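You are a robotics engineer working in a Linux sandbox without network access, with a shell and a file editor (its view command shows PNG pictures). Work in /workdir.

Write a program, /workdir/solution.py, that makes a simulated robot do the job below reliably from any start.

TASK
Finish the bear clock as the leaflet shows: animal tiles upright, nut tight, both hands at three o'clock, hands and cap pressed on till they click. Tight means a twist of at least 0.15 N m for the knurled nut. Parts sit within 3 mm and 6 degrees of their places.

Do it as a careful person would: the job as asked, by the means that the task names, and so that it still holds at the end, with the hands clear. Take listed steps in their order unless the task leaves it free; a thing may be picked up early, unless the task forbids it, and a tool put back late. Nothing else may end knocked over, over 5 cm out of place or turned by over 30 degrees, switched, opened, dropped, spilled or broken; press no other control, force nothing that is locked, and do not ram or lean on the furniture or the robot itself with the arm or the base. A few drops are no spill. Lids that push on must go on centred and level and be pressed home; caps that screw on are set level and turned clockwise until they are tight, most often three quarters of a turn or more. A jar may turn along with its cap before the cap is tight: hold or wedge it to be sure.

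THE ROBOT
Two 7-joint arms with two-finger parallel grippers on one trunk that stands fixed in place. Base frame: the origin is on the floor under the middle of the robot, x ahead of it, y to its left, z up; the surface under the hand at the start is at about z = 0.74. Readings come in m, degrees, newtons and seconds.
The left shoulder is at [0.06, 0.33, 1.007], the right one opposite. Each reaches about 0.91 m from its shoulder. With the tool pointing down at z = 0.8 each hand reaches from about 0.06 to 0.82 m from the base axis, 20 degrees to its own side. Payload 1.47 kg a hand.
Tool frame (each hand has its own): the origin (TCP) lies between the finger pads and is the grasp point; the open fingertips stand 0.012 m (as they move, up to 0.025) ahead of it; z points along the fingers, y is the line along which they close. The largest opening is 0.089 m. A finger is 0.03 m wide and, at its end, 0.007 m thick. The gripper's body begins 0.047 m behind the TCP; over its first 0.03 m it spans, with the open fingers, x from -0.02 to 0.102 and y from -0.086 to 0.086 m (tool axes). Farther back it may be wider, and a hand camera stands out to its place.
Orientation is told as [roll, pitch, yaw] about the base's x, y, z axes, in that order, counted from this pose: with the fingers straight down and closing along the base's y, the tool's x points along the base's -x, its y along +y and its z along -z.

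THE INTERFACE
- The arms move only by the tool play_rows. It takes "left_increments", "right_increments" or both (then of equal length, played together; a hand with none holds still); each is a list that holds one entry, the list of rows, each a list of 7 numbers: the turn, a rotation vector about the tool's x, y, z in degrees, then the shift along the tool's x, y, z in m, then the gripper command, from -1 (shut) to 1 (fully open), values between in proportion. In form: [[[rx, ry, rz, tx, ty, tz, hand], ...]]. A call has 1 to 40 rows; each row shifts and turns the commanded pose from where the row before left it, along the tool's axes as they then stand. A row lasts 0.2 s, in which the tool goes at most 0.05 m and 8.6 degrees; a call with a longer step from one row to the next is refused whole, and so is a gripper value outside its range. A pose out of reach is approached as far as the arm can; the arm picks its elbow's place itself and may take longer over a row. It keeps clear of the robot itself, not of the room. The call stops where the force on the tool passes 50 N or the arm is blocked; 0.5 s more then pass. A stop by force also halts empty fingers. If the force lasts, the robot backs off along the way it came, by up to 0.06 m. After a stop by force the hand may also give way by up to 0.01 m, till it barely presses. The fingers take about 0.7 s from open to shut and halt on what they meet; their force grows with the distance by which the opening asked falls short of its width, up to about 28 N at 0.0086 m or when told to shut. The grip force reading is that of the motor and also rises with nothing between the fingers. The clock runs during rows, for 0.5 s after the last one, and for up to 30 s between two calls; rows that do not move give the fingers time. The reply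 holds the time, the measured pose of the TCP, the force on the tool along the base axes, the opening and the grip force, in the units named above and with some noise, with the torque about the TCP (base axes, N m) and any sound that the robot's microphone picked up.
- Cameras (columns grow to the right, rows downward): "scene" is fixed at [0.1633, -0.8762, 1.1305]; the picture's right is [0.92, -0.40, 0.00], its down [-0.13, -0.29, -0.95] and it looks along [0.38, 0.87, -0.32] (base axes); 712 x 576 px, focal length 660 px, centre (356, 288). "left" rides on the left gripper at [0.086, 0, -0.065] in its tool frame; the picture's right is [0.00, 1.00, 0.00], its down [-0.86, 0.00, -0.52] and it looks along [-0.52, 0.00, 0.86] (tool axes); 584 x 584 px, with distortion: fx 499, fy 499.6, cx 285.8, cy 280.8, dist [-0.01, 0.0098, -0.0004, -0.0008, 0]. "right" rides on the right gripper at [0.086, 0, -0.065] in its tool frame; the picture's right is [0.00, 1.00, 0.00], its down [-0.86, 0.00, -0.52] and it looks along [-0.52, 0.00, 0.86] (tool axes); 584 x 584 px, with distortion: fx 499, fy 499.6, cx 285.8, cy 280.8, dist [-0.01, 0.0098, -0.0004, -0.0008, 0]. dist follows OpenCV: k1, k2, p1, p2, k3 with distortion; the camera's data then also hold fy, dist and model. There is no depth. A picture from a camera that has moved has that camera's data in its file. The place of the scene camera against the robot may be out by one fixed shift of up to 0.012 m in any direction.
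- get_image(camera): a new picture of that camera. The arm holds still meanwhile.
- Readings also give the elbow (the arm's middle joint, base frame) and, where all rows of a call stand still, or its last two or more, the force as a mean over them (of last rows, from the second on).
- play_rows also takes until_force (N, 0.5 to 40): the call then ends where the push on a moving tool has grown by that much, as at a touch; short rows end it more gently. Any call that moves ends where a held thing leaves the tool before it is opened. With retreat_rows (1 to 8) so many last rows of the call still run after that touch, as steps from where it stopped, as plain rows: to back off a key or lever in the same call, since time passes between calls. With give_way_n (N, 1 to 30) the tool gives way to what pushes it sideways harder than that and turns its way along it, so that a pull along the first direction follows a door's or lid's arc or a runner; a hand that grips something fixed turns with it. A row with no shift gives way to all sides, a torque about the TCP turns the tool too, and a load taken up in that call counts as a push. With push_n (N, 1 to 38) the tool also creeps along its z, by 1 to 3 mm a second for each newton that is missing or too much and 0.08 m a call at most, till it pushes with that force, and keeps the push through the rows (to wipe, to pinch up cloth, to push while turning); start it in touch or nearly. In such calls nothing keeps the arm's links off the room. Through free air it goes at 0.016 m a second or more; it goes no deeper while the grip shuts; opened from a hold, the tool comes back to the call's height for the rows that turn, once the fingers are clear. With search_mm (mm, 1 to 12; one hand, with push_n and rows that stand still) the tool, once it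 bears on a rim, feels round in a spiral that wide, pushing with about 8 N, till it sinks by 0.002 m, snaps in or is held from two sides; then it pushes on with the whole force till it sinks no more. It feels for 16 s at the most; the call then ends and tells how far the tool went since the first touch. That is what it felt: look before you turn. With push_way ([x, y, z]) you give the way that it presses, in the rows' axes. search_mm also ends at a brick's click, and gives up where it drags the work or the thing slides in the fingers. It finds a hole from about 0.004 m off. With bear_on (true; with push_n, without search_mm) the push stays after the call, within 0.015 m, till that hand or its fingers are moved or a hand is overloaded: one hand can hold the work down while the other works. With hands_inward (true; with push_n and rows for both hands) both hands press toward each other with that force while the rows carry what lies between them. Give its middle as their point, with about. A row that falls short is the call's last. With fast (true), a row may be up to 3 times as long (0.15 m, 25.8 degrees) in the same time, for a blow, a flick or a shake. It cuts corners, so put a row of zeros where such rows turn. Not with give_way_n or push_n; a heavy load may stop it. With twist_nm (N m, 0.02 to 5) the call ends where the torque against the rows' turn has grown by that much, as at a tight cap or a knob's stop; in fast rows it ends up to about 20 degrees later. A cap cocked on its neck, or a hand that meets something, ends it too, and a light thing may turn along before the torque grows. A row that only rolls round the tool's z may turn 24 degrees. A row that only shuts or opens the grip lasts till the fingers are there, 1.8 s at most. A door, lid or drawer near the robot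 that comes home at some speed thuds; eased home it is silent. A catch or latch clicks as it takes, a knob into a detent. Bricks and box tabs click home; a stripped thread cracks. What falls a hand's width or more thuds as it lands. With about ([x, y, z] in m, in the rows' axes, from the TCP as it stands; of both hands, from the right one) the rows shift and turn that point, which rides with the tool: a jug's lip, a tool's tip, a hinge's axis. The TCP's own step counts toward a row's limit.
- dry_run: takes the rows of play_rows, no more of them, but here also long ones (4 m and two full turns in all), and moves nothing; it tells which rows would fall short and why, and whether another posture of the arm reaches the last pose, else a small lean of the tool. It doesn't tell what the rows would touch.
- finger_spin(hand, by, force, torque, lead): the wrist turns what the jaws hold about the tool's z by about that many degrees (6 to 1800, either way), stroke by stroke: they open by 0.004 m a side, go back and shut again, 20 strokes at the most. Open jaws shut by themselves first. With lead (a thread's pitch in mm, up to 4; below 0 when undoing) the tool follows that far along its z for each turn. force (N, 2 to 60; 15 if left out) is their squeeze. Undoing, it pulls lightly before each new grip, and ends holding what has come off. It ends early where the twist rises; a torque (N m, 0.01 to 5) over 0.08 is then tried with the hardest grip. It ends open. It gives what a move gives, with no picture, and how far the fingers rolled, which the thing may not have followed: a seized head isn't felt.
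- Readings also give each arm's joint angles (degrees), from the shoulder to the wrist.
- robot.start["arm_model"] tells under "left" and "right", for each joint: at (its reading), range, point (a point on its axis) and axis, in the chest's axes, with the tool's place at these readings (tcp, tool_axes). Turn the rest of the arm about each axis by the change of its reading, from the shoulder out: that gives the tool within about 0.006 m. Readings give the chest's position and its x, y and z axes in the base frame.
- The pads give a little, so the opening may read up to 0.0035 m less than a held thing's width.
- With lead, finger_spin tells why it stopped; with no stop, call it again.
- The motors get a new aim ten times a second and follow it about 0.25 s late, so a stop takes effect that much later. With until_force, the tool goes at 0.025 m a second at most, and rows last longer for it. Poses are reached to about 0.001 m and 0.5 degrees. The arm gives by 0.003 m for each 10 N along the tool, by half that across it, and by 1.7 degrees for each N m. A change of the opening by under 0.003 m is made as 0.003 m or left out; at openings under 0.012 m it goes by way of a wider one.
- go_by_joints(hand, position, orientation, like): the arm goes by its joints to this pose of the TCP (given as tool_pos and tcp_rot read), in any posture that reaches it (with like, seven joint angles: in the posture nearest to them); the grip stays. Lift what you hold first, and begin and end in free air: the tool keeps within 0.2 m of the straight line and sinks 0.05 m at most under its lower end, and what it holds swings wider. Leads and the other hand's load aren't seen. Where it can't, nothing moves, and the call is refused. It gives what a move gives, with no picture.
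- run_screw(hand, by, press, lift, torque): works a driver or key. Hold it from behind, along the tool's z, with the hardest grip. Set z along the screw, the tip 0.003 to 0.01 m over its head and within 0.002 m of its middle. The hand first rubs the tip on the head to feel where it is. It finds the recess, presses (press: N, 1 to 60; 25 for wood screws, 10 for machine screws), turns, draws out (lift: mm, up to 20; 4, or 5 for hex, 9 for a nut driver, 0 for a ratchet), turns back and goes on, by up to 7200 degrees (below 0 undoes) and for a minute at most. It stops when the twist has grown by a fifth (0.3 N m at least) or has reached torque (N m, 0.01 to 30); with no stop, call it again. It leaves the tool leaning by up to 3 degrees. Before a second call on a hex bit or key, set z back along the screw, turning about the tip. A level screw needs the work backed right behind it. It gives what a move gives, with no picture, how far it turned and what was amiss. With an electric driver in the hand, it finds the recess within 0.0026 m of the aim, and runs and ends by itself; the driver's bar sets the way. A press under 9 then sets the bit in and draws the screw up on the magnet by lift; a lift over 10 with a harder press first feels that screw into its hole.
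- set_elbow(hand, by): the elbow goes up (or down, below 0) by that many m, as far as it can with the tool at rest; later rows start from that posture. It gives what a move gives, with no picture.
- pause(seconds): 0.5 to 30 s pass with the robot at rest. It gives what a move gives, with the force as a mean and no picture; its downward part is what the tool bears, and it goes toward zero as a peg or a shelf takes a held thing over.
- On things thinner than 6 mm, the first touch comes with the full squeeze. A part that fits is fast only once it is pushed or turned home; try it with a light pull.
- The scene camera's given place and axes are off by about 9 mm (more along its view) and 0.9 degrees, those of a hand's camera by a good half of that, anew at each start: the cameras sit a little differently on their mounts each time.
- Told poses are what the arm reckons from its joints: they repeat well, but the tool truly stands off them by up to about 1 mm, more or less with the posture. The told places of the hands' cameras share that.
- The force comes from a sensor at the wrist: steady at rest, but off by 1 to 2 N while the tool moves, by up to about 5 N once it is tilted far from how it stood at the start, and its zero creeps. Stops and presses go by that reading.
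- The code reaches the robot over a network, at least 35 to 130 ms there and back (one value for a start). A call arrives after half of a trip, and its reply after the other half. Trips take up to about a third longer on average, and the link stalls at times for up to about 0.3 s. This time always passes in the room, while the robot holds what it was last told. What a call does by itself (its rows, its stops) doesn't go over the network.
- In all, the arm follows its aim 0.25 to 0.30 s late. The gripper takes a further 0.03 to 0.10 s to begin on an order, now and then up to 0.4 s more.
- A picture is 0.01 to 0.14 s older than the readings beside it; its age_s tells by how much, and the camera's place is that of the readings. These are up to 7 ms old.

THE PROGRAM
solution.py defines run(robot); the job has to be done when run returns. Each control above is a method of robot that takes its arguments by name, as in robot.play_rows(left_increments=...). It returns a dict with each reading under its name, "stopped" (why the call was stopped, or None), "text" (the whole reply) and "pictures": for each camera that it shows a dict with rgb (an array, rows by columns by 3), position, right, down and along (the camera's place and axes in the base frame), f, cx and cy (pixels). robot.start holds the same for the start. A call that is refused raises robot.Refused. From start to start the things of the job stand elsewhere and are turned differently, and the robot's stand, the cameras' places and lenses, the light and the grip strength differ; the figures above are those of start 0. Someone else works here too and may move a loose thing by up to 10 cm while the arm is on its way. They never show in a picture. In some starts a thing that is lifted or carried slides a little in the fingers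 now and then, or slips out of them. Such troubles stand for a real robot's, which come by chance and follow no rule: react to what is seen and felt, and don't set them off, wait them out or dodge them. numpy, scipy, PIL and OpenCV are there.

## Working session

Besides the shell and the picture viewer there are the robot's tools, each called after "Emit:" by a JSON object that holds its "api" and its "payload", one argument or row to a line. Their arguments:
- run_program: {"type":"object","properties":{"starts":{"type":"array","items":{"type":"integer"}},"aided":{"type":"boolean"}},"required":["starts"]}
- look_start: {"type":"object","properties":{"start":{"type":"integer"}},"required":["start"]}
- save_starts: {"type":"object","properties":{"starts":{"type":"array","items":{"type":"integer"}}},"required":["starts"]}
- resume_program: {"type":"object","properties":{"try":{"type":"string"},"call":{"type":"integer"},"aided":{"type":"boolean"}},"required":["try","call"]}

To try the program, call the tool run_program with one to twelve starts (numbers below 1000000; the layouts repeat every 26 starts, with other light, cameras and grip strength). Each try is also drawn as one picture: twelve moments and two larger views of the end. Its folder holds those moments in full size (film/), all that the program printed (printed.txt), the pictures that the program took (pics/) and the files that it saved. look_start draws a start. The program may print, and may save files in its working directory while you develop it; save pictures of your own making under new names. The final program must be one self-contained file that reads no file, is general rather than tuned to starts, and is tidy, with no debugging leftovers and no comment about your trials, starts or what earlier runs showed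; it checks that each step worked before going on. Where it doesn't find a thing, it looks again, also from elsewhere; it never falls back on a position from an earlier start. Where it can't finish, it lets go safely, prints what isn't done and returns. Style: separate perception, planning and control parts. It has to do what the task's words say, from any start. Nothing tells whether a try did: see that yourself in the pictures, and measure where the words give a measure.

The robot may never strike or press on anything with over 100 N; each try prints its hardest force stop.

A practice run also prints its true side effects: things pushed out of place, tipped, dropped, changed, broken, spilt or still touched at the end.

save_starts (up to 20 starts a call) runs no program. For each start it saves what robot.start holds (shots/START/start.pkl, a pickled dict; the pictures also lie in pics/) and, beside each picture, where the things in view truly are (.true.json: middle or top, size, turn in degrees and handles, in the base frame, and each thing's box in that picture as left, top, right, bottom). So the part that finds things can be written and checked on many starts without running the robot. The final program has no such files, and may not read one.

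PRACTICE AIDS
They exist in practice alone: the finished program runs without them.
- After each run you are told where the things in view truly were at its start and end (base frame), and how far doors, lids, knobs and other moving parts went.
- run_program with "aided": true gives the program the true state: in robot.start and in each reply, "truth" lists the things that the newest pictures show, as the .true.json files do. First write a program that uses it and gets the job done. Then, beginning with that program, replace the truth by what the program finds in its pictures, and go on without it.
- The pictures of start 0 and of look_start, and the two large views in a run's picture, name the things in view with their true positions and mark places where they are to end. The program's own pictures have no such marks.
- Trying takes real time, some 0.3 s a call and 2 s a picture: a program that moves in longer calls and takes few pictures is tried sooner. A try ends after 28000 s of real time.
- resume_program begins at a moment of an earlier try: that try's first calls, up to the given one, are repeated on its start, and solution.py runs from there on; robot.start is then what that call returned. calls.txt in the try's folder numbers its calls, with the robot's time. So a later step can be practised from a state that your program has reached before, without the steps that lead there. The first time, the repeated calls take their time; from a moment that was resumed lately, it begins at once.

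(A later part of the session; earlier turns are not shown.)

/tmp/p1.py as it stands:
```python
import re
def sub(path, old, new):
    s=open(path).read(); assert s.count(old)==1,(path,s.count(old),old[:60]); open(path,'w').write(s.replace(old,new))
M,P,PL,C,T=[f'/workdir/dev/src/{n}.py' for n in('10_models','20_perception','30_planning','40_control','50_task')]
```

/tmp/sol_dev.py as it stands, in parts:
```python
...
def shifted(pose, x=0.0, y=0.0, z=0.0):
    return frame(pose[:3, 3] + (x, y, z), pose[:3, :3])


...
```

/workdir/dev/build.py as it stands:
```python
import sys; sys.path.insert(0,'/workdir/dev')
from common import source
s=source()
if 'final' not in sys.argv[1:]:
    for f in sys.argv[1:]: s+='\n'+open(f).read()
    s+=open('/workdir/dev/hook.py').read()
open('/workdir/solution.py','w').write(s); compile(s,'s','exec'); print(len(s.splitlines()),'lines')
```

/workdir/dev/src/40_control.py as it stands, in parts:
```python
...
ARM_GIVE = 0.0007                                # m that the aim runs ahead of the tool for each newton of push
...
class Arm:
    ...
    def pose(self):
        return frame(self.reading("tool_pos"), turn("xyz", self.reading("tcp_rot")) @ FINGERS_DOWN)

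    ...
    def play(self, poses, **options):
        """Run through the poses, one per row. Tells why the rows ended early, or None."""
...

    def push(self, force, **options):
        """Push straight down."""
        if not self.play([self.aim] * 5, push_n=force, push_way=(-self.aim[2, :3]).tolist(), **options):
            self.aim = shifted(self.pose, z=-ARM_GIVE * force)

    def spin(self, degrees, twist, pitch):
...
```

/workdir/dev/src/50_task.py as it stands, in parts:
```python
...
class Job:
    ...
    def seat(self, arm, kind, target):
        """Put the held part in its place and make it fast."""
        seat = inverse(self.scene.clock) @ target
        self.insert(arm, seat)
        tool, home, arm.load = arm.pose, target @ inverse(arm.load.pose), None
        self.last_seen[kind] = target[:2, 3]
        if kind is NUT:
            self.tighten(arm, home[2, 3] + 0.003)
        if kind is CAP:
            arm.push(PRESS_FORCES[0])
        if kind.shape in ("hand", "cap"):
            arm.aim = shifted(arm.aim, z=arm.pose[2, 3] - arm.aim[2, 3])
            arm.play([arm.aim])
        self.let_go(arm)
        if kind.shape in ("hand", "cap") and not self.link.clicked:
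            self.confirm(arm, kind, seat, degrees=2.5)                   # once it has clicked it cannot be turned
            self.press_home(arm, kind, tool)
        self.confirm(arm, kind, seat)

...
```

```bash
cd /workdir; for s in 63 52 55; do grep -A9 "SHORT cap" runs/022_start$s/log.txt | cut -c1-230; echo; done
```

```text
 697.4    SHORT cap 0.9 off [-0.15 -0.01 -0.87  0.09  0.09 -0.08]
 699.1 #321 l play_r 5 {'push_n': 18} [579.7  54.5 841. ] F [-8.9, 5.3, 17.5] Mz 0.01 w 0.0136 J [16 31 14 97 -9 53 94] {'heard': 'snap'} 
 700.0 #322 l play_r 1  [579.7  54.5 840.9] F [-8.8, 5.3, 17.4] Mz 0.02 w 0.014 J [16 31 14 97 -9 53 94]  
 701.5 #323 l play_r 1  [580.3  54.6 840.7] F [-0.3, -0.1, -0.4] Mz -0.01 w 0.0248 J [16 31 14 97 -9 53 94]  
 702.8 #324 l play_r 3  [579.4  54.8 874.5] F [-0.5, -0.1, -0.3] Mz -0.01 w 0.0248 J [16 28 14 95 -8 57 94]  
 702.8 #325 picture 86 left pose-aim [ 0.  0.  0.  0. -0. -0.]
 702.8    clock [ 0.04  0.09 -0.1  -0.03  0.01 -0.02]
 702.8    SEATED cap [-0.14  0.15  0.47  0.09 -0.02  0.91] 0.94
 704.3 #326 l play_r 1  [579.4  54.9 874.2] F [-0.3, 0.1, -0.4] Mz -0.01 w 0.0888 J [16 28 14 95 -8 57 94]  
 707.0 #327 l go_by_   [596.3  47.  973.1] F [-0.1, -0.4, -0.4] Mz 0.01 w 0.0888 J [ 27  15   1 101  -1  48   0]  

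 680.0    SHORT cap 1.2 off [-0.1   0.18 -1.17 -0.   -0.27 -0.17]
 681.7 #330 l play_r 5 {'push_n': 18} [633.2   8.8 840.8] F [-10.0, 5.4, 17.2] Mz 0.02 w 0.0135 J [31 44 -3 74  2 62 73] {'heard': 'snap'} 
 682.5 #331 l play_r 1  [633.2   8.8 840.7] F [-10.0, 5.5, 17.1] Mz 0.02 w 0.0135 J [31 44 -3 74  2 62 73]  
 684.0 #332 l play_r 1  [633.8   8.3 840.3] F [-0.4, 0.3, -0.2] Mz 0.02 w 0.024 J [31 44 -3 74  2 62 73]  
 685.2 #333 l play_r 3  [633.8   8.7 873.4] F [-0.7, 0.2, 0.1] Mz 0.02 w 0.024 J [31 42 -3 71  2 66 73]  
 685.2 #334 picture 87 left pose-aim [ 0.  0.  0. -0.  0.  0.]
 685.2    clock [ 0.15  0.05 -0.05 -0.07  0.04 -0.03]
 685.2    SEATED cap [ 0.1   0.11  0.36 -0.03 -0.12 -0.11] 0.99
 686.5 #335 l play_r 1  [633.5   8.2 873.3] F [-0.6, 0.1, -0.4] Mz 0.03 w 0.0888 J [32 43 -3 71  2 66 73]  
 688.8 #336 l go_by_   [648.9   0.4 973.7] F [-0.4, 0.0, -0.4] Mz 0.03 w 0.0888 J [28 29  2 80 -1 55  1]  

 588.8    SHORT cap 0.9 off [-0.36  0.27 -0.9  -0.3  -0.13 -0.08]
 590.4 #293 l play_r 5 {'push_n': 18} [632.9 -40.1 840.4] F [-8.9, 6.3, 18.0] Mz 0.02 w 0.0139 J [ 28  51   9  62  -7  67 111] {'heard': 'snap'} 
 591.2 #294 l play_r 1  [632.9 -40.1 840.3] F [-8.8, 6.3, 17.7] Mz 0.02 w 0.0139 J [ 28  51   9  62  -7  67 111]  
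 592.6 #295 l play_r 1  [632.9 -40.  840.4] F [0.0, 0.2, -0.1] Mz 0.02 w 0.0248 J [ 28  51   9  62  -7  67 111]  
 593.8 #296 l play_r 3  [632.9 -39.9 872. ] F [0.0, 0.2, -0.3] Mz 0.0 w 0.0248 J [ 28  50   9  60  -7  71 111]  
 593.8 #297 picture 72 left pose-aim [ 0.  0.  0. -0.  0.  0.]
 593.8    clock [-0.13  0.26  0.06  0.02  0.1  -0.05]
 593.8    SEATED cap [-0.03  0.22  0.53 -0.    0.08  2.89] 0.93
 595.1 #298 l play_r 1  [632.7 -39.7 872.9] F [-0.1, 0.3, -0.2] Mz 0.01 w 0.0888 J [ 28  50   9  60  -7  71 111]  
 598.1 #299 l go_by_   [646.6 -49.4 972.9] F [0.0, 0.4, 0.0] Mz 0.01 w 0.0888 J [32 35  2 72 -2 58  1]  
```

```bash
cd /workdir; cat > /tmp/e8.py <<'EOF'
exec(open('/tmp/p1.py').read())
sub(C,'''    def push(self, force, **options):
        """Push straight down."""
        if not self.play([self.aim] * 5, push_n=force, push_way=(-self.aim[2, :3]).tolist(), **options):
            self.aim = shifted(self.pose, z=-ARM_GIVE * force)
''','''    def push(self, force, **search):
        """Push straight down and then take the push off. Only a search moves the aim sideways."""
        if self.play([self.aim] * 5, push_n=force, push_way=(-self.aim[2, :3]).tolist(), **search):
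            return
        slack = self.pose if search else shifted(self.aim, z=self.pose[2, 3] - self.aim[2, 3])
        self.aim = shifted(slack, z=-ARM_GIVE * force)
        self.play([slack])
''')
sub(T,'''        if kind.shape in ("hand", "cap"):
            arm.aim = shifted(arm.aim, z=arm.pose[2, 3] - arm.aim[2, 3])
            arm.play([arm.aim])
''','')
EOF
python /tmp/e8.py; cat dev/x3.py; grep -B1 -A7 "FELT short" runs/022_start*/log.txt | cut -c18-250 | head -40
```

```text
LEAFLET_STEPS = LEAFLET_STEPS[-3:]
log.txt- 506.4 #229 r play_r 5 {'push_n': 6, 'search_mm': 2} [581.6 109.2 821.4] F [-0.1, -0.8, 0.9] Mz 0.0 w 0.0148 J [ 50  53 -17  63  15  66 100] {'the right tool went since the first touch': [-0.0014, 0.0011, -0.0092]} stopped in
log.txt: 506.4    FELT short hand 0.7 off [-1.63 -0.21 -0.69  0.21 -0.08 -0.1 ]
log.txt- 507.2 #230 r play_r 1  [581.7 109.2 821.5] F [-0.4, -0.6, 0.7] Mz 0.01 w 0.0148 J [ 50  53 -17  63  15  66 100]  
log.txt- 508.3 #231 r play_r 1  [581.7 109.2 821.4] F [-0.2, 0.0, 0.1] Mz 0.0 w 0.026 J [ 50  53 -17  63  15  66 100]  
log.txt- 509.6 #232 r play_r 3  [581.9 109.8 866.7] F [-0.1, 0.2, -0.1] Mz 0.0 w 0.026 J [ 50  51 -17  60  14  71 101]  
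log.txt- 509.6 #233 picture 59 right pose-aim [-0.35 -0.41 -0.24  0.    0.    0.  ]
log.txt- 509.6    clock [ 0.06 -0.17 -0.46 -0.04  0.15 -0.02]
log.txt- 509.6    SEATED short hand [-1.24 -0.14 -0.01  0.13  0.23  0.14] 0.83
log.txt- 511.1 #234 r play_r 1  [581.8 109.5 866.3] F [0.0, 0.0, -0.4] Mz 0.0 w 0.0084 J [ 50  51 -17  60  14  71 101]  

log.txt- 528.9 #249 r play_r 5 {'push_n': 6, 'search_mm': 2} [631.5 -39.9 821.7] F [0.1, 1.2, 0.5] Mz -0.02 w 0.0149 J [24 41  4 83 -3 55 95] {'the right tool went since the first touch': [-0.0017, -0.0007, -0.0002]} stopped in row 5
log.txt: 528.9    FELT short hand 0.7 off [-0.54  1.22 -0.72  1.19 -0.04 -0.14]
log.txt- 529.7 #250 r play_r 1  [631.5 -39.9 821.7] F [0.3, 0.9, 0.3] Mz -0.01 w 0.0149 J [24 41  4 83 -3 55 95]  
log.txt- 530.7 #251 r play_r 1  [631.4 -39.9 821.6] F [-0.4, 0.5, 0.0] Mz -0.02 w 0.026 J [24 41  4 83 -3 55 95]  
log.txt- 531.9 #252 r play_r 3  [631.3 -39.8 866.7] F [-0.6, 0.6, -0.2] Mz -0.01 w 0.026 J [24 38  4 81 -3 60 95]  
log.txt- 531.9 #253 picture 64 right pose-aim [-0.14  0.11 -0.    0.08  0.    0.  ]
log.txt- 531.9    clock [-0.19 -0.13 -0.08  0.01  0.02  0.02]
log.txt- 531.9    SEATED short hand [-0.32 -0.5   0.63  0.13  0.06  0.49] 0.91
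log.txt- 533.2 #254 r play_r 1  [631.3 -39.9 866.5] F [-0.6, 0.5, -0.2] Mz -0.01 w 0.0084 J [24 38  4 81 -3 60 95]  

log.txt- 630.4 #298 l play_r 5 {'push_n': 6, 'search_mm': 2} [682.6  58.1 822.2] F [0.7, 1.2, 1.3] Mz 0.0 w 0.0148 J [ 24  51  -1  66   1  63 -44] {'the left tool went since the first touch': [-0.0009, -0.0001, -0.0093]} stopped in r
log.txt: 630.4    FELT short hand 1.0 off [-0.24  0.69 -1.01  0.13 -0.15 -0.16]
log.txt- 631.2 #299 l play_r 1  [682.7  58.1 822.2] F [0.0, 0.8, 0.9] Mz 0.0 w 0.0148 J [ 24  51  -1  66   1  63 -44]  
log.txt- 632.3 #300 l play_r 1  [682.7  58.  822.1] F [0.3, 0.5, 0.3] Mz 0.0 w 0.026 J [ 24  51  -1  66   1  63 -44]  
log.txt- 633.5 #301 l play_r 3  [682.7  58.  866.7] F [0.2, 0.2, -0.2] Mz 0.01 w 0.026 J [ 24  48  -1  62   1  69 -44]  
log.txt- 633.5 #302 picture 83 left pose-aim [ 0.1  -0.04  0.4  -0.    0.08 -0.  ]
log.txt- 633.5    clock [ 0.1   0.01  0.41  0.01 -0.1  -0.02]
log.txt- 633.5    SEATED short hand [-0.13 -0.22  0.63  0.23  0.21  0.21] 0.84
log.txt- 635.3 #303 l play_r 1  [682.7  58.2 866.8] F [0.2, 0.1, -0.1] Mz 0.01 w 0.0083 J [ 24  48  -1  62   1  69 -44]  

log.txt- 520.8 #245 r play_r 5 {'push_n': 6, 'search_mm': 2} [632.7  59.1 822.4] F [-0.1, -0.7, 0.1] Mz 0.01 w 0.0147 J [ 30  55   7  58  -8  67 105] {'the right tool went since the first touch': [-0.0013, 0.0009, -0.0093]} stopped i
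log.txt: 520.8    FELT short hand 1.1 off [-0.92  0.04 -1.08  0.31 -0.01 -0.09]
log.txt- 521.6 #246 r play_r 1  [632.8  59.1 822.4] F [-0.6, -0.8, 0.0] Mz 0.02 w 0.0147 J [ 30  55   7  58  -8  67 105]  
log.txt- 522.6 #247 r play_r 1  [632.8  59.2 822.3] F [-0.6, 0.1, -0.6] Mz 0.02 w 0.026 J [ 30  55   7  58  -8  67 105]  
log.txt- 523.8 #248 r play_r 3  [632.4  59.2 867.4] F [-0.4, 0.1, -0.5] Mz 0.02 w 0.026 J [ 31  53   7  54  -7  73 105]  
log.txt- 523.8 #249 picture 61 right pose-aim [-0.17  0.19 -0.    0.    0.    0.  ]
log.txt- 523.8    clock [-0.37 -0.05  0.01 -0.03  0.03 -0.02]
log.txt- 523.8    SEATED short hand [-0.78 -0.13  0.9   0.15  0.25  0.26] 0.91
log.txt- 525.1 #250 r play_r 1  [632.5  59.1 867.4] F [-0.5, 0.1, -0.6] Mz 0.02 w 0.0084 J [ 31  53   7  54  -7  73 105]  
```

```bash
cd /workdir; cat > /tmp/e9.py <<'EOF'
exec(open('/tmp/p1.py').read())
sub(C,'''        """Push straight down and then take the push off. Only a search moves the aim sideways."""
        if self.play([self.aim] * 5, push_n=force, push_way=(-self.aim[2, :3]).tolist(), **search):
            return
        slack = self.pose if search else shifted(self.aim, z=self.pose[2, 3] - self.aim[2, 3])
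        self.aim = shifted(slack, z=-ARM_GIVE * force)
        self.play([slack])
''','''        """Push straight down, and then take the push off again."""
        if not self.play([self.aim] * 5, push_n=force, push_way=(-self.aim[2, :3]).tolist(), **search):
            slack = shifted(self.aim, z=self.pose[2, 3] - self.aim[2, 3])
            self.aim = shifted(slack, z=-ARM_GIVE * force)
            self.play([slack])
''')
EOF
python /tmp/e9.py; python dev/build.py dev/x3.py
```

```text
1975 lines
```

Emit:
{"api": "run_program", "payload": {
  "starts": [63,46,48,42]
}}

```text
start 63: the program ran to its end; ended at 161 s after 100 calls; force stops 0; side effects: none; picture: runs/023_start63/film.png
truly, at the start (base frame, m): cow hour tile middle [0.471, 0.229, 0.747], turned -100.0 degrees; flower tile middle [0.521, -0.174, 0.747], turned 103.0 degrees; flower tile middle [0.437, 0.307, 0.747], turned 100.0 degrees; hen hour tile middle [0.527, -0.259, 0.747], turned -179.0 degrees; flower tile middle [0.634, 0.238, 0.747], turned -95.0 degrees; piglet hour tile middle [0.557, -0.12, 0.747], turned -56.0 degrees; flower tile middle [0.616, 0.378, 0.747], turned 71.0 degrees; flower tile middle [0.633, -0.179, 0.747], turned 13.0 degrees; panda hour tile middle [0.687, 0.26, 0.747], turned -8.0 degrees; flower tile middle [0.64, -0.128, 0.747], turned -109.0 degrees; flower tile middle [0.609, 0.302, 0.747], turned -63.0 degrees; flower tile middle [0.724, -0.202, 0.747], turned -98.0 degrees; rosette middle [0.544, 0.383, 0.744], turned 5.0 degrees; knurled nut middle [0.552, 0.506, 0.746], turned -102.0 degrees; short clock hand middle [0.528, -0.366, 0.745], turned 151.0 degrees; long clock hand middle [0.706, -0.306, 0.745], turned -103.0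 degrees
truly, at the end (base frame, m): cow hour tile middle [0.471, 0.229, 0.747], turned -100.0 degrees; flower tile middle [0.521, -0.174, 0.747], turned 103.0 degrees; flower tile middle [0.437, 0.307, 0.747], turned 100.0 degrees; hen hour tile middle [0.527, -0.259, 0.747], turned -179.0 degrees; flower tile middle [0.634, 0.238, 0.747], turned -95.0 degrees; piglet hour tile middle [0.557, -0.12, 0.747], turned -56.0 degrees; flower tile middle [0.616, 0.378, 0.747], turned 71.0 degrees; flower tile middle [0.633, -0.179, 0.747], turned 13.0 degrees; panda hour tile middle [0.687, 0.26, 0.747], turned -8.0 degrees; flower tile middle [0.64, -0.128, 0.747], turned -109.0 degrees; flower tile middle [0.609, 0.302, 0.747], turned -63.0 degrees; flower tile middle [0.724, -0.202, 0.747], turned -98.0 degrees; rosette middle [0.544, 0.383, 0.744], turned 5.0 degrees; knurled nut middle [0.552, 0.506, 0.746], turned -102.0 degrees; short clock hand middle [0.581, 0.035, 0.797], turned -89.0 degrees; long clock hand middle [0.613, 0.056, 0.808], turned -90.0 degrees
161 The clock is finished.
sim time 161.0 calls 100

start 46: the program ran to its end; ended at 154 s after 103 calls; force stops 0; side effects: none; picture: runs/023_start46/film.png
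truly, at the start (base frame, m): cow hour tile middle [0.425, 0.11, 0.747], turned 0.0 degrees; flower tile middle [0.501, -0.223, 0.747], turned 76.0 degrees; flower tile middle [0.661, 0.247, 0.747], turned 128.0 degrees; hen hour tile middle [0.468, -0.317, 0.747], turned 84.0 degrees; flower tile middle [0.705, 0.134, 0.747], turned -106.0 degrees; piglet hour tile middle [0.561, -0.285, 0.747], turned -90.0 degrees; flower tile middle [0.681, 0.189, 0.747], turned 94.0 degrees; flower tile middle [0.589, -0.223, 0.747], turned -71.0 degrees; panda hour tile middle [0.746, 0.206, 0.747], turned 160.0 degrees; flower tile middle [0.69, -0.244, 0.747], turned 40.0 degrees; flower tile middle [0.827, 0.225, 0.747], turned 63.0 degrees; flower tile middle [0.682, -0.322, 0.747], turned 19.0 degrees; rosette middle [0.571, 0.252, 0.744], turned -7.0 degrees; knurled nut middle [0.538, 0.324, 0.746], turned 60.0 degrees; short clock hand middle [0.521, -0.386, 0.745], turned -7.0 degrees; long clock hand middle [0.65, -0.372, 0.745], turned -85.0 degrees
truly, at the end (base frame, m): cow hour tile middle [0.425, 0.11, 0.747], turned 0.0 degrees; flower tile middle [0.501, -0.223, 0.747], turned 76.0 degrees; flower tile middle [0.661, 0.247, 0.747], turned 128.0 degrees; hen hour tile middle [0.468, -0.317, 0.747], turned 84.0 degrees; flower tile middle [0.705, 0.134, 0.747], turned -106.0 degrees; piglet hour tile middle [0.561, -0.285, 0.747], turned -90.0 degrees; flower tile middle [0.681, 0.189, 0.747], turned 94.0 degrees; flower tile middle [0.589, -0.223, 0.747], turned -71.0 degrees; panda hour tile middle [0.746, 0.206, 0.747], turned 160.0 degrees; flower tile middle [0.69, -0.244, 0.747], turned 40.0 degrees; flower tile middle [0.827, 0.225, 0.747],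 turned 63.0 degrees; flower tile middle [0.682, -0.322, 0.747], turned 19.0 degrees; rosette middle [0.571, 0.252, 0.744], turned -7.0 degrees; short clock hand middle [0.633, -0.063, 0.797], turned -90.0 degrees; long clock hand middle [0.666, -0.041, 0.808], turned -89.0 degrees; centre cap middle [0.633, -0.042, 0.819], turned 76.0 degrees
154 The clock is finished.
sim time 154.2 calls 103

start 48: the program ran to its end; ended at 189 s after 118 calls; force stops 0; side effects: none; picture: runs/023_start48/film.png
truly, at the start (base frame, m): cow hour tile middle [0.489, 0.168, 0.747], turned -111.0 degrees; flower tile middle [0.464, -0.123, 0.747], turned 129.0 degrees; flower tile middle [0.561, 0.207, 0.747], turned 166.0 degrees; hen hour tile middle [0.583, -0.165, 0.747], turned 71.0 degrees; flower tile middle [0.702, 0.176, 0.747], turned -104.0 degrees; piglet hour tile middle [0.616, -0.223, 0.747], turned -93.0 degrees; flower tile middle [0.566, 0.268, 0.747], turned 126.0 degrees; flower tile middle [0.673, -0.22, 0.747], turned -118.0 degrees; panda hour tile middle [0.769, 0.21, 0.747], turned 45.0 degrees; flower tile middle [0.785, -0.173, 0.747], turned 22.0 degrees; flower tile middle [0.656, 0.279, 0.747], turned 126.0 degrees; flower tile middle [0.785, -0.289, 0.747], turned 169.0 degrees; rosette middle [0.708, 0.392, 0.744], turned -45.0 degrees; knurled nut middle [0.627, 0.373, 0.746], turned 79.0 degrees; short clock hand middle [0.435, -0.259, 0.745], turned 67.0 degrees; long clock hand middle [0.665, -0.392, 0.745], turned 152.0 degrees
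truly, at the end (base frame, m): cow hour tile middle [0.489, 0.168, 0.747], turned -111.0 degrees; flower tile middle [0.464, -0.123, 0.747], turned 129.0 degrees; flower tile middle [0.561, 0.207, 0.747], turned 166.0 degrees; hen hour tile middle [0.583, -0.165, 0.747], turned 71.0 degrees; flower tile middle [0.702, 0.176, 0.747], turned -104.0 degrees; piglet hour tile middle [0.616, -0.223, 0.747], turned -93.0 degrees; flower tile middle [0.566, 0.268, 0.747], turned 126.0 degrees; flower tile middle [0.673, -0.22, 0.747], turned -118.0 degrees; flower tile middle [0.785, -0.173, 0.747], turned 22.0 degrees; flower tile middle [0.785, -0.289, 0.747], turned 169.0 degrees; short clock hand middle [0.683, -0.013, 0.797], turned -90.0 degrees; long clock hand middle [0.716, 0.009, 0.808], turned -89.0 degrees; centre cap middle [0.683, 0.008, 0.819], turned 13.0 degrees
189 The clock is finished.
sim time 188.6 calls 118

start 42: the program ran to its end; ended at 227 s after 127 calls; force stops 0; side effects: none; picture: runs/023_start42/film.png
truly, at the start (base frame, m): cow hour tile middle [0.41, 0.136, 0.747], turned -144.0 degrees; flower tile middle [0.346, -0.056, 0.747], turned -129.0 degrees; flower tile middle [0.517, 0.39, 0.747], turned -166.0 degrees; hen hour tile middle [0.485, -0.132, 0.747], turned -32.0 degrees; flower tile middle [0.484, 0.249, 0.747], turned 28.0 degrees; piglet hour tile middle [0.635, -0.21, 0.747], turned 180.0 degrees; flower tile middle [0.584, 0.275, 0.747], turned -80.0 degrees; flower tile middle [0.582, -0.149, 0.747], turned 30.0 degrees; panda hour tile middle [0.641, 0.295, 0.747], turned -126.0 degrees; flower tile middle [0.687, -0.153, 0.747], turned 89.0 degrees; flower tile middle [0.73,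 0.225, 0.747], turned 92.0 degrees; flower tile middle [0.789, -0.199, 0.747], turned -71.0 degrees; rosette middle [0.407, 0.29, 0.744], turned 85.0 degrees; knurled nut middle [0.631, 0.465, 0.746], turned -120.0 degrees; long clock hand middle [0.719, -0.275, 0.745], turned 76.0 degrees; centre cap middle [0.783, 0.423, 0.746], turned -82.0 degrees
truly, at the end (base frame, m): cow hour tile middle [0.41, 0.136, 0.747], turned -144.0 degrees; flower tile middle [0.346, -0.056, 0.747], turned -129.0 degrees; flower tile middle [0.517, 0.39, 0.747], turned -166.0 degrees; hen hour tile middle [0.485, -0.132, 0.747], turned -32.0 degrees; flower tile middle [0.484, 0.249, 0.747], turned 28.0 degrees; piglet hour tile middle [0.635, -0.21, 0.747], turned 180.0 degrees; flower tile middle [0.584, 0.275, 0.747], turned -80.0 degrees; flower tile middle [0.582, -0.149, 0.747], turned 30.0 degrees; panda hour tile middle [0.641, 0.295, 0.747], turned -126.0 degrees; flower tile middle [0.687, -0.153, 0.747], turned 89.0 degrees; flower tile middle [0.73, 0.225, 0.747], turned 92.0 degrees; flower tile middle [0.789, -0.199, 0.747], turned -71.0 degrees; rosette middle [0.407, 0.29, 0.744], turned 85.0 degrees; knurled nut middle [0.631, 0.465, 0.746], turned -120.0 degrees; short clock hand middle [0.58, 0.035, 0.797], turned -89.0 degrees; long clock hand middle [0.612, 0.056, 0.808], turned -90.0 degrees
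227 The clock is finished.
sim time 227.1 calls 127
```

```bash
cd /workdir; for s in 63 46 48 42; do grep -A2 "push_n': [123]" runs/023_start$s/log.txt | sed 's/J \[[^]]*\]//' | cut -c1-200; grep "SEATED\|clock" runs/023_start$s/log.txt | tail -14 | cut -c1-100 | grep -B1 SEATED | paste - - | cut -c1-170; echo; done
```

```text
  90.3 #52 r play_r 5 {'push_n': 18} [585.2  57.8 827.2] F [-8.8, -7.5, 19.2] Mz 0.02 w 0.0088   
  91.2 #53 r play_r 1  [585.1  58.  827.7] F [-0.6, 0.3, 1.6] Mz 0.0 w 0.008   
  93.5 #54 r play_r 5 {'push_n': 26} [585.   58.7 826.4] F [-10.1, -7.6, 24.6] Mz 0.02 w 0.0052  {'heard': 'snap'} 
  94.3 #55 r play_r 1  [584.4  58.8 826.4] F [1.3, 3.1, -1.3] Mz -0.01 w 0.004   
  95.5 #56 r play_r 2  [584.7  58.1 860. ] F [-0.2, 0.1, 0.4] Mz -0.01 w 0.008   stopped in row 2 (right hand): the held thing left the tool; the commanded pose is now the measured one
--
 125.8 #76 r play_r 5 {'push_n': 18} [581.7  56.6 837.3] F [-4.4, -1.4, 16.2] Mz -0.02 w 0.0076  {'heard': 'snap'} 
 126.7 #77 r play_r 1  [580.7  53.9 837. ] F [0.1, 0.5, 0.5] Mz 0.0 w 0.0072   
 127.8 #78 r play_r 2  [580.9  54.5 869.3] F [-0.1, 0.4, 0.2] Mz 0.0 w 0.0072   
--
 151.1 #92 l play_r 5 {'push_n': 18} [580.1  54.7 840.8] F [-9.0, 5.0, 17.6] Mz 0.01 w 0.014  {'heard': 'snap'} 
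 151.9 #93 l play_r 1  [580.1  54.7 840.8] F [0.8, -0.2, -2.0] Mz -0.02 w 0.014   
 153.0 #94 l play_r 1  [580.6  54.9 841.9] F [-0.3, 0.2, -0.7] Mz 0.0 w 0.0248   
  84.5    clock [ 0.16 -0.21 -0.36 -0.11 -0.02 -0.  ]	  84.5    SEATED short hand [ 0.53  0.13  0.65 -0.11 -0.04 -0.42] 0.85
  97.9    clock [-2.87 -2.79 -0.04 -0.11 -0.04  0.73]	  97.9    SEATED short hand [ 0.61 -0.36 -0.66 -0.17 -0.12 -0.25] 0.86
--	 119.3    clock [ 0.35 -0.17 -0.22 -0.16 -0.06  0.01]
 119.3    SEATED long hand [-0.1   0.19  1.44 -0.19  1.64 -0.68] 0.92	 128.9    clock [-0.23  0.01 -0.32 -0.18 -0.06 -0.02]
 128.9    SEATED long hand [ 0.21 -0.06  0.52 -0.   -0.32 -0.69] 0.89	--
 154.3    clock [ 0.15 -0.    0.05 -0.04 -0.03 -0.02]	 154.3    SEATED cap [-0.13  0.04  0.29  0.01  0.31 -1.41] 0.89

  91.3 #56 r play_r 5 {'push_n': 18} [632.1 -40.4 826.8] F [-11.2, -4.9, 19.4] Mz -0.03 w 0.0041   
  92.3 #57 r play_r 1  [632.2 -40.4 827.3] F [0.4, 0.0, 1.0] Mz 0.01 w 0.0082   stopped in row 1 (right hand): the held thing left the tool; the commanded pose is now the measured one
  93.8 #58 r play_r 5 {'push_n': 26} [633.5 -39.7 826.1] F [-10.4, -5.6, 24.9] Mz 0.01 w 0.0095  {'heard': 'snap'} 
  94.6 #59 r play_r 1  [631.7 -40.6 826.3] F [0.2, -0.6, 0.6] Mz 0.01 w 0.0082   
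  95.7 #60 r play_r 2  [631.4 -41.4 858.6] F [-0.2, 0.0, -0.2] Mz 0.0 w 0.0082   
--
 121.2 #79 r play_r 5 {'push_n': 18} [634.2 -40.2 836.8] F [-4.4, -1.5, 15.6] Mz 0.0 w 0.0075  {'heard': 'snap'} 
 122.0 #80 r play_r 1  [632.5 -41.6 837.6] F [0.1, -0.2, 0.0] Mz 0.0 w 0.0071   
 122.9 #81 r play_r 2  [632.8 -41.8 869.3] F [-0.4, -0.2, 0.0] Mz 0.01 w 0.0071   
--
 144.6 #95 l play_r 5 {'push_n': 18} [632.7 -42.7 840.6] F [-9.4, 5.2, 17.3] Mz -0.01 w 0.0139  {'heard': 'snap'} 
 145.4 #96 l play_r 1  [632.7 -42.6 840.6] F [-1.3, -1.0, 1.8] Mz 0.01 w 0.0139   
 146.4 #97 l play_r 1  [632.9 -41.6 839.6] F [0.2, 0.4, -0.1] Mz -0.01 w 0.0248   
  85.9    clock [-0.19  0.    0.54 -0.02 -0.07  0.  ]	  85.9    SEATED short hand [-1.38 -0.45 -0.05 -0.02  0.67 -0.14] 0.91
  96.7    clock [ 0.41  0.09  0.27 -0.04 -0.06 -0.05]	  96.7    SEATED short hand [-1.05 -0.35 -1.28 -0.09  0.71  0.01] 0.85
--	 115.8    clock [-0.04  0.02  0.01  0.03 -0.02  0.02]
 115.8    SEATED long hand [-0.29  0.19  1.09 -0.4   1.44 -0.22] 0.86	 123.9    clock [ 0.1   0.02  0.2   0.04 -0.02  0.  ]
 123.9    SEATED long hand [ 0.15 -0.06  0.25 -0.04 -0.29  0.48] 0.8	--
 147.5    clock [-0.2   0.07  0.3   0.05  0.06  0.01]	 147.5    SEATED cap [ 0.02  0.21  0.49  0.05 -0.09  0.57] 0.98

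  88.1 #51 r play_r 5 {'push_n': 18} [683.6   8.6 827.4] F [-7.2, -4.4, 17.9] Mz 0.02 w 0.0091   
  88.9 #52 r play_r 1  [683.4   8.5 827.8] F [-1.4, -0.9, 3.2] Mz 0.0 w 0.0084   
  90.5 #53 r play_r 5 {'push_n': 26} [683.1   8.1 826.7] F [-1.9, -0.6, 3.4] Mz 0.0 w 0.0079  {'heard': 'snap'} stopped in row 5 (right hand): the held thing left the tool; the commanded pose is now t
  91.7 #54 r play_r 2  [683.4   8.4 857.5] F [0.1, -0.1, 0.3] Mz 0.0 w 0.0079   
  92.8 #55 r play_r 1  [683.4   8.5 857.4] F [-0.3, 0.0, 0.3] Mz 0.0 w 0.0269   
--
 117.1 #72 r play_r 5 {'push_n': 18} [682.3   8.1 837.9] F [-7.1, -3.4, 17.3] Mz 0.0 w 0.0084   
 117.9 #73 r play_r 1  [682.3   8.2 838.4] F [-0.5, 0.2, 3.3] Mz 0.01 w 0.0079   
 119.6 #74 r play_r 5 {'push_n': 26} [682.2   8.5 836.9] F [-10.5, -5.6, 24.2] Mz -0.01 w 0.0084  {'heard': 'snap'} 
 120.5 #75 r play_r 1  [682.1   8.5 837.2] F [-1.6, -0.9, 3.0] Mz 0.0 w 0.0084   
 121.7 #76 r play_r 2  [681.6   8.  867.3] F [-0.4, 0.2, -0.1] Mz 0.0 w 0.0084   
--
 179.9 #110 l play_r 5 {'push_n': 18} [683.4   9.4 840.6] F [-8.5, 4.5, 16.5] Mz -0.01 w 0.0139  {'heard': 'snap'} 
 180.8 #111 l play_r 1  [683.4   9.4 840.7] F [-0.1, 0.0, 0.7] Mz -0.01 w 0.0139   
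 181.8 #112 l play_r 1  [683.4   9.4 840.7] F [0.0, -0.2, 0.1] Mz 0.0 w 0.0247   
  82.2    clock [-0.   -0.09 -0.46 -0.06 -0.03 -0.01]	  82.2    SEATED short hand [-0.6  -0.02  0.49  0.04  0.53 -0.3 ] 0.91
  92.8    clock [-0.13  0.2  -0.45 -0.07 -0.04 -0.  ]	  92.8    SEATED short hand [-0.72 -0.21 -0.65  0.04  0.58 -0.06] 0.87
--	 111.5    clock [ 0.04  0.06 -0.43 -0.07 -0.03 -0.02]
 111.5    SEATED long hand [-0.42 -0.16  1.37  0.31  1.67  0.4 ] 0.83	 122.7    clock [ 0.17 -0.07 -0.64 -0.06 -0.04 -0.  ]
 122.7    SEATED long hand [ 0.12  0.02  0.32 -0.05 -0.25  0.75] 0.87	--
 183.1    clock [ 0.02  0.13 -0.26 -0.03 -0.03 -0.  ]	 183.1    SEATED cap [ 0.14 -0.2   0.56 -0.06 -0.08 -0.52] 0.97

  92.8 #52 r play_r 5 {'push_n': 18} [582.2  59.5 827.9] F [-9.3, -6.2, 18.9] Mz -0.01 w 0.0044   
  93.6 #53 r play_r 1  [582.   59.4 828.1] F [-0.2, -0.3, 2.3] Mz 0.0 w 0.0039   
  95.3 #54 r play_r 5 {'push_n': 26} [582.3  59.6 826.8] F [-11.2, -8.3, 24.3] Mz -0.03 w 0.0039  {'heard': 'snap'} 
  96.8 #55 r play_r 1  [582.   59.3 827. ] F [3.0, 2.9, -4.4] Mz 0.0 w 0.0039   
  97.7 #56 r play_r 2  [581.4  58.1 858.6] F [0.2, 0.0, -1.2] Mz 0.0 w 0.008   stopped in row 2 (right hand): the held thing left the tool; the commanded pose is now the measured one
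--
 154.3 #82 r play_r 5 {'push_n': 18} [580.1  56.1 837.4] F [-6.6, -4.4, 17.1] Mz -0.01 w 0.0085  {'heard': 'snap'} 
 155.3 #83 r play_r 1  [579.2  55.8 837.5] F [0.4, 0.6, 0.5] Mz 0.0 w 0.0076   
 156.4 #84 r play_r 2  [579.9  55.4 869.8] F [0.0, 0.2, -0.2] Mz 0.0 w 0.008   
--
 217.5 #119 r play_r 5 {'push_n': 18} [578.9  56.9 841. ] F [-8.5, -6.0, 17.7] Mz -0.01 w 0.014  {'heard': 'snap'} 
 218.3 #120 r play_r 1  [578.9  56.9 841. ] F [-0.3, 0.0, 0.6] Mz 0.0 w 0.014   
 219.3 #121 r play_r 1  [578.9  56.9 841. ] F [0.0, 0.1, 0.0] Mz 0.01 w 0.0248   
 100.5    clock [-2.96 -1.66  0.13  0.02 -0.03  0.25]	 100.5    SEATED short hand [-0.81 -0.36 -0.98  0.02  0.63  0.12] 0.81
--	 140.3    clock [-0.68 -0.51  0.08  0.06 -0.    0.03]
 140.3    SEATED long hand [-0.25  0.03  0.44 -0.02  0.01  1.29] 0.57	 144.9    clock [ 0.01  0.43 -0.06  0.03 -0.04  0.03]
 144.9    SEATED long hand [-0.65 -0.7  -1.5  -0.16  1.6   1.29] 0.95	 157.7    clock [-0.07 -0.34 -0.06  0.06  0.02  0.01]
 157.7    SEATED long hand [ 0.25 -0.08 -0.2   0.01  0.04  0.09] 0.77	--
 220.5    clock [ 0.26 -0.05  0.13  0.02 -0.03 -0.01]	 220.5    SEATED cap [ 0.03 -0.06  0.19 -0.16 -0.02  0.71] 0.97
```

```bash
cd /workdir; ls; ls dev dev/src; wc -l dev/src/*; cat dev/build.py; cat /tmp/p1.py
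```

```text
dev
out
pics
runs
shots
solution.py
start0
dev:
build.py
cam.py
common.py
e1.py
e2.py
e3.py
e4.py
e5.py
e6.py
h.py
hook.py
kin0.py
lib0.py
lint.py
m.py
model0.py
mont.py
show.py
src
src_bak1
src_bak2
src_bak3
src_bak4
stats.py
t1.py
t10.py
t11.py
t12.py
t13.py
t14.py
t15.py
t16.py
t17.py
t18.py
t19.py
t2.py
t20.py
t21.py
t22.py
t23.py
t24.py
t25.py
t26.py
t27.py
t28.py
t29.py
t2b.py
t3.py
t30.py
t31.py
t32.py
t4.py
t5.py
t6.py
t7.py
t8.py
t9.py
v.py
x1.py
x2.py
x3.py
x4.py
x5.py

dev/src:
00_head.py
10_models.py
20_perception.py
30_planning.py
40_control.py
50_task.py
  155 dev/src/00_head.py
  275 dev/src/10_models.py
  664 dev/src/20_perception.py
  336 dev/src/30_planning.py
  132 dev/src/40_control.py
  323 dev/src/50_task.py
 1885 total
import sys; sys.path.insert(0,'/workdir/dev')
from common import source
s=source()
if 'final' not in sys.argv[1:]:
    for f in sys.argv[1:]: s+='\n'+open(f).read()
    s+=open('/workdir/dev/hook.py').read()
open('/workdir/solution.py','w').write(s); compile(s,'s','exec'); print(len(s.splitlines()),'lines')
import re
def sub(path, old, new):
    s=open(path).read(); assert s.count(old)==1,(path,s.count(old),old[:60]); open(path,'w').write(s.replace(old,new))
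M,P,PL,C,T=[f'/workdir/dev/src/{n}.py' for n in('10_models','20_perception','30_planning','40_control','50_task')]
```

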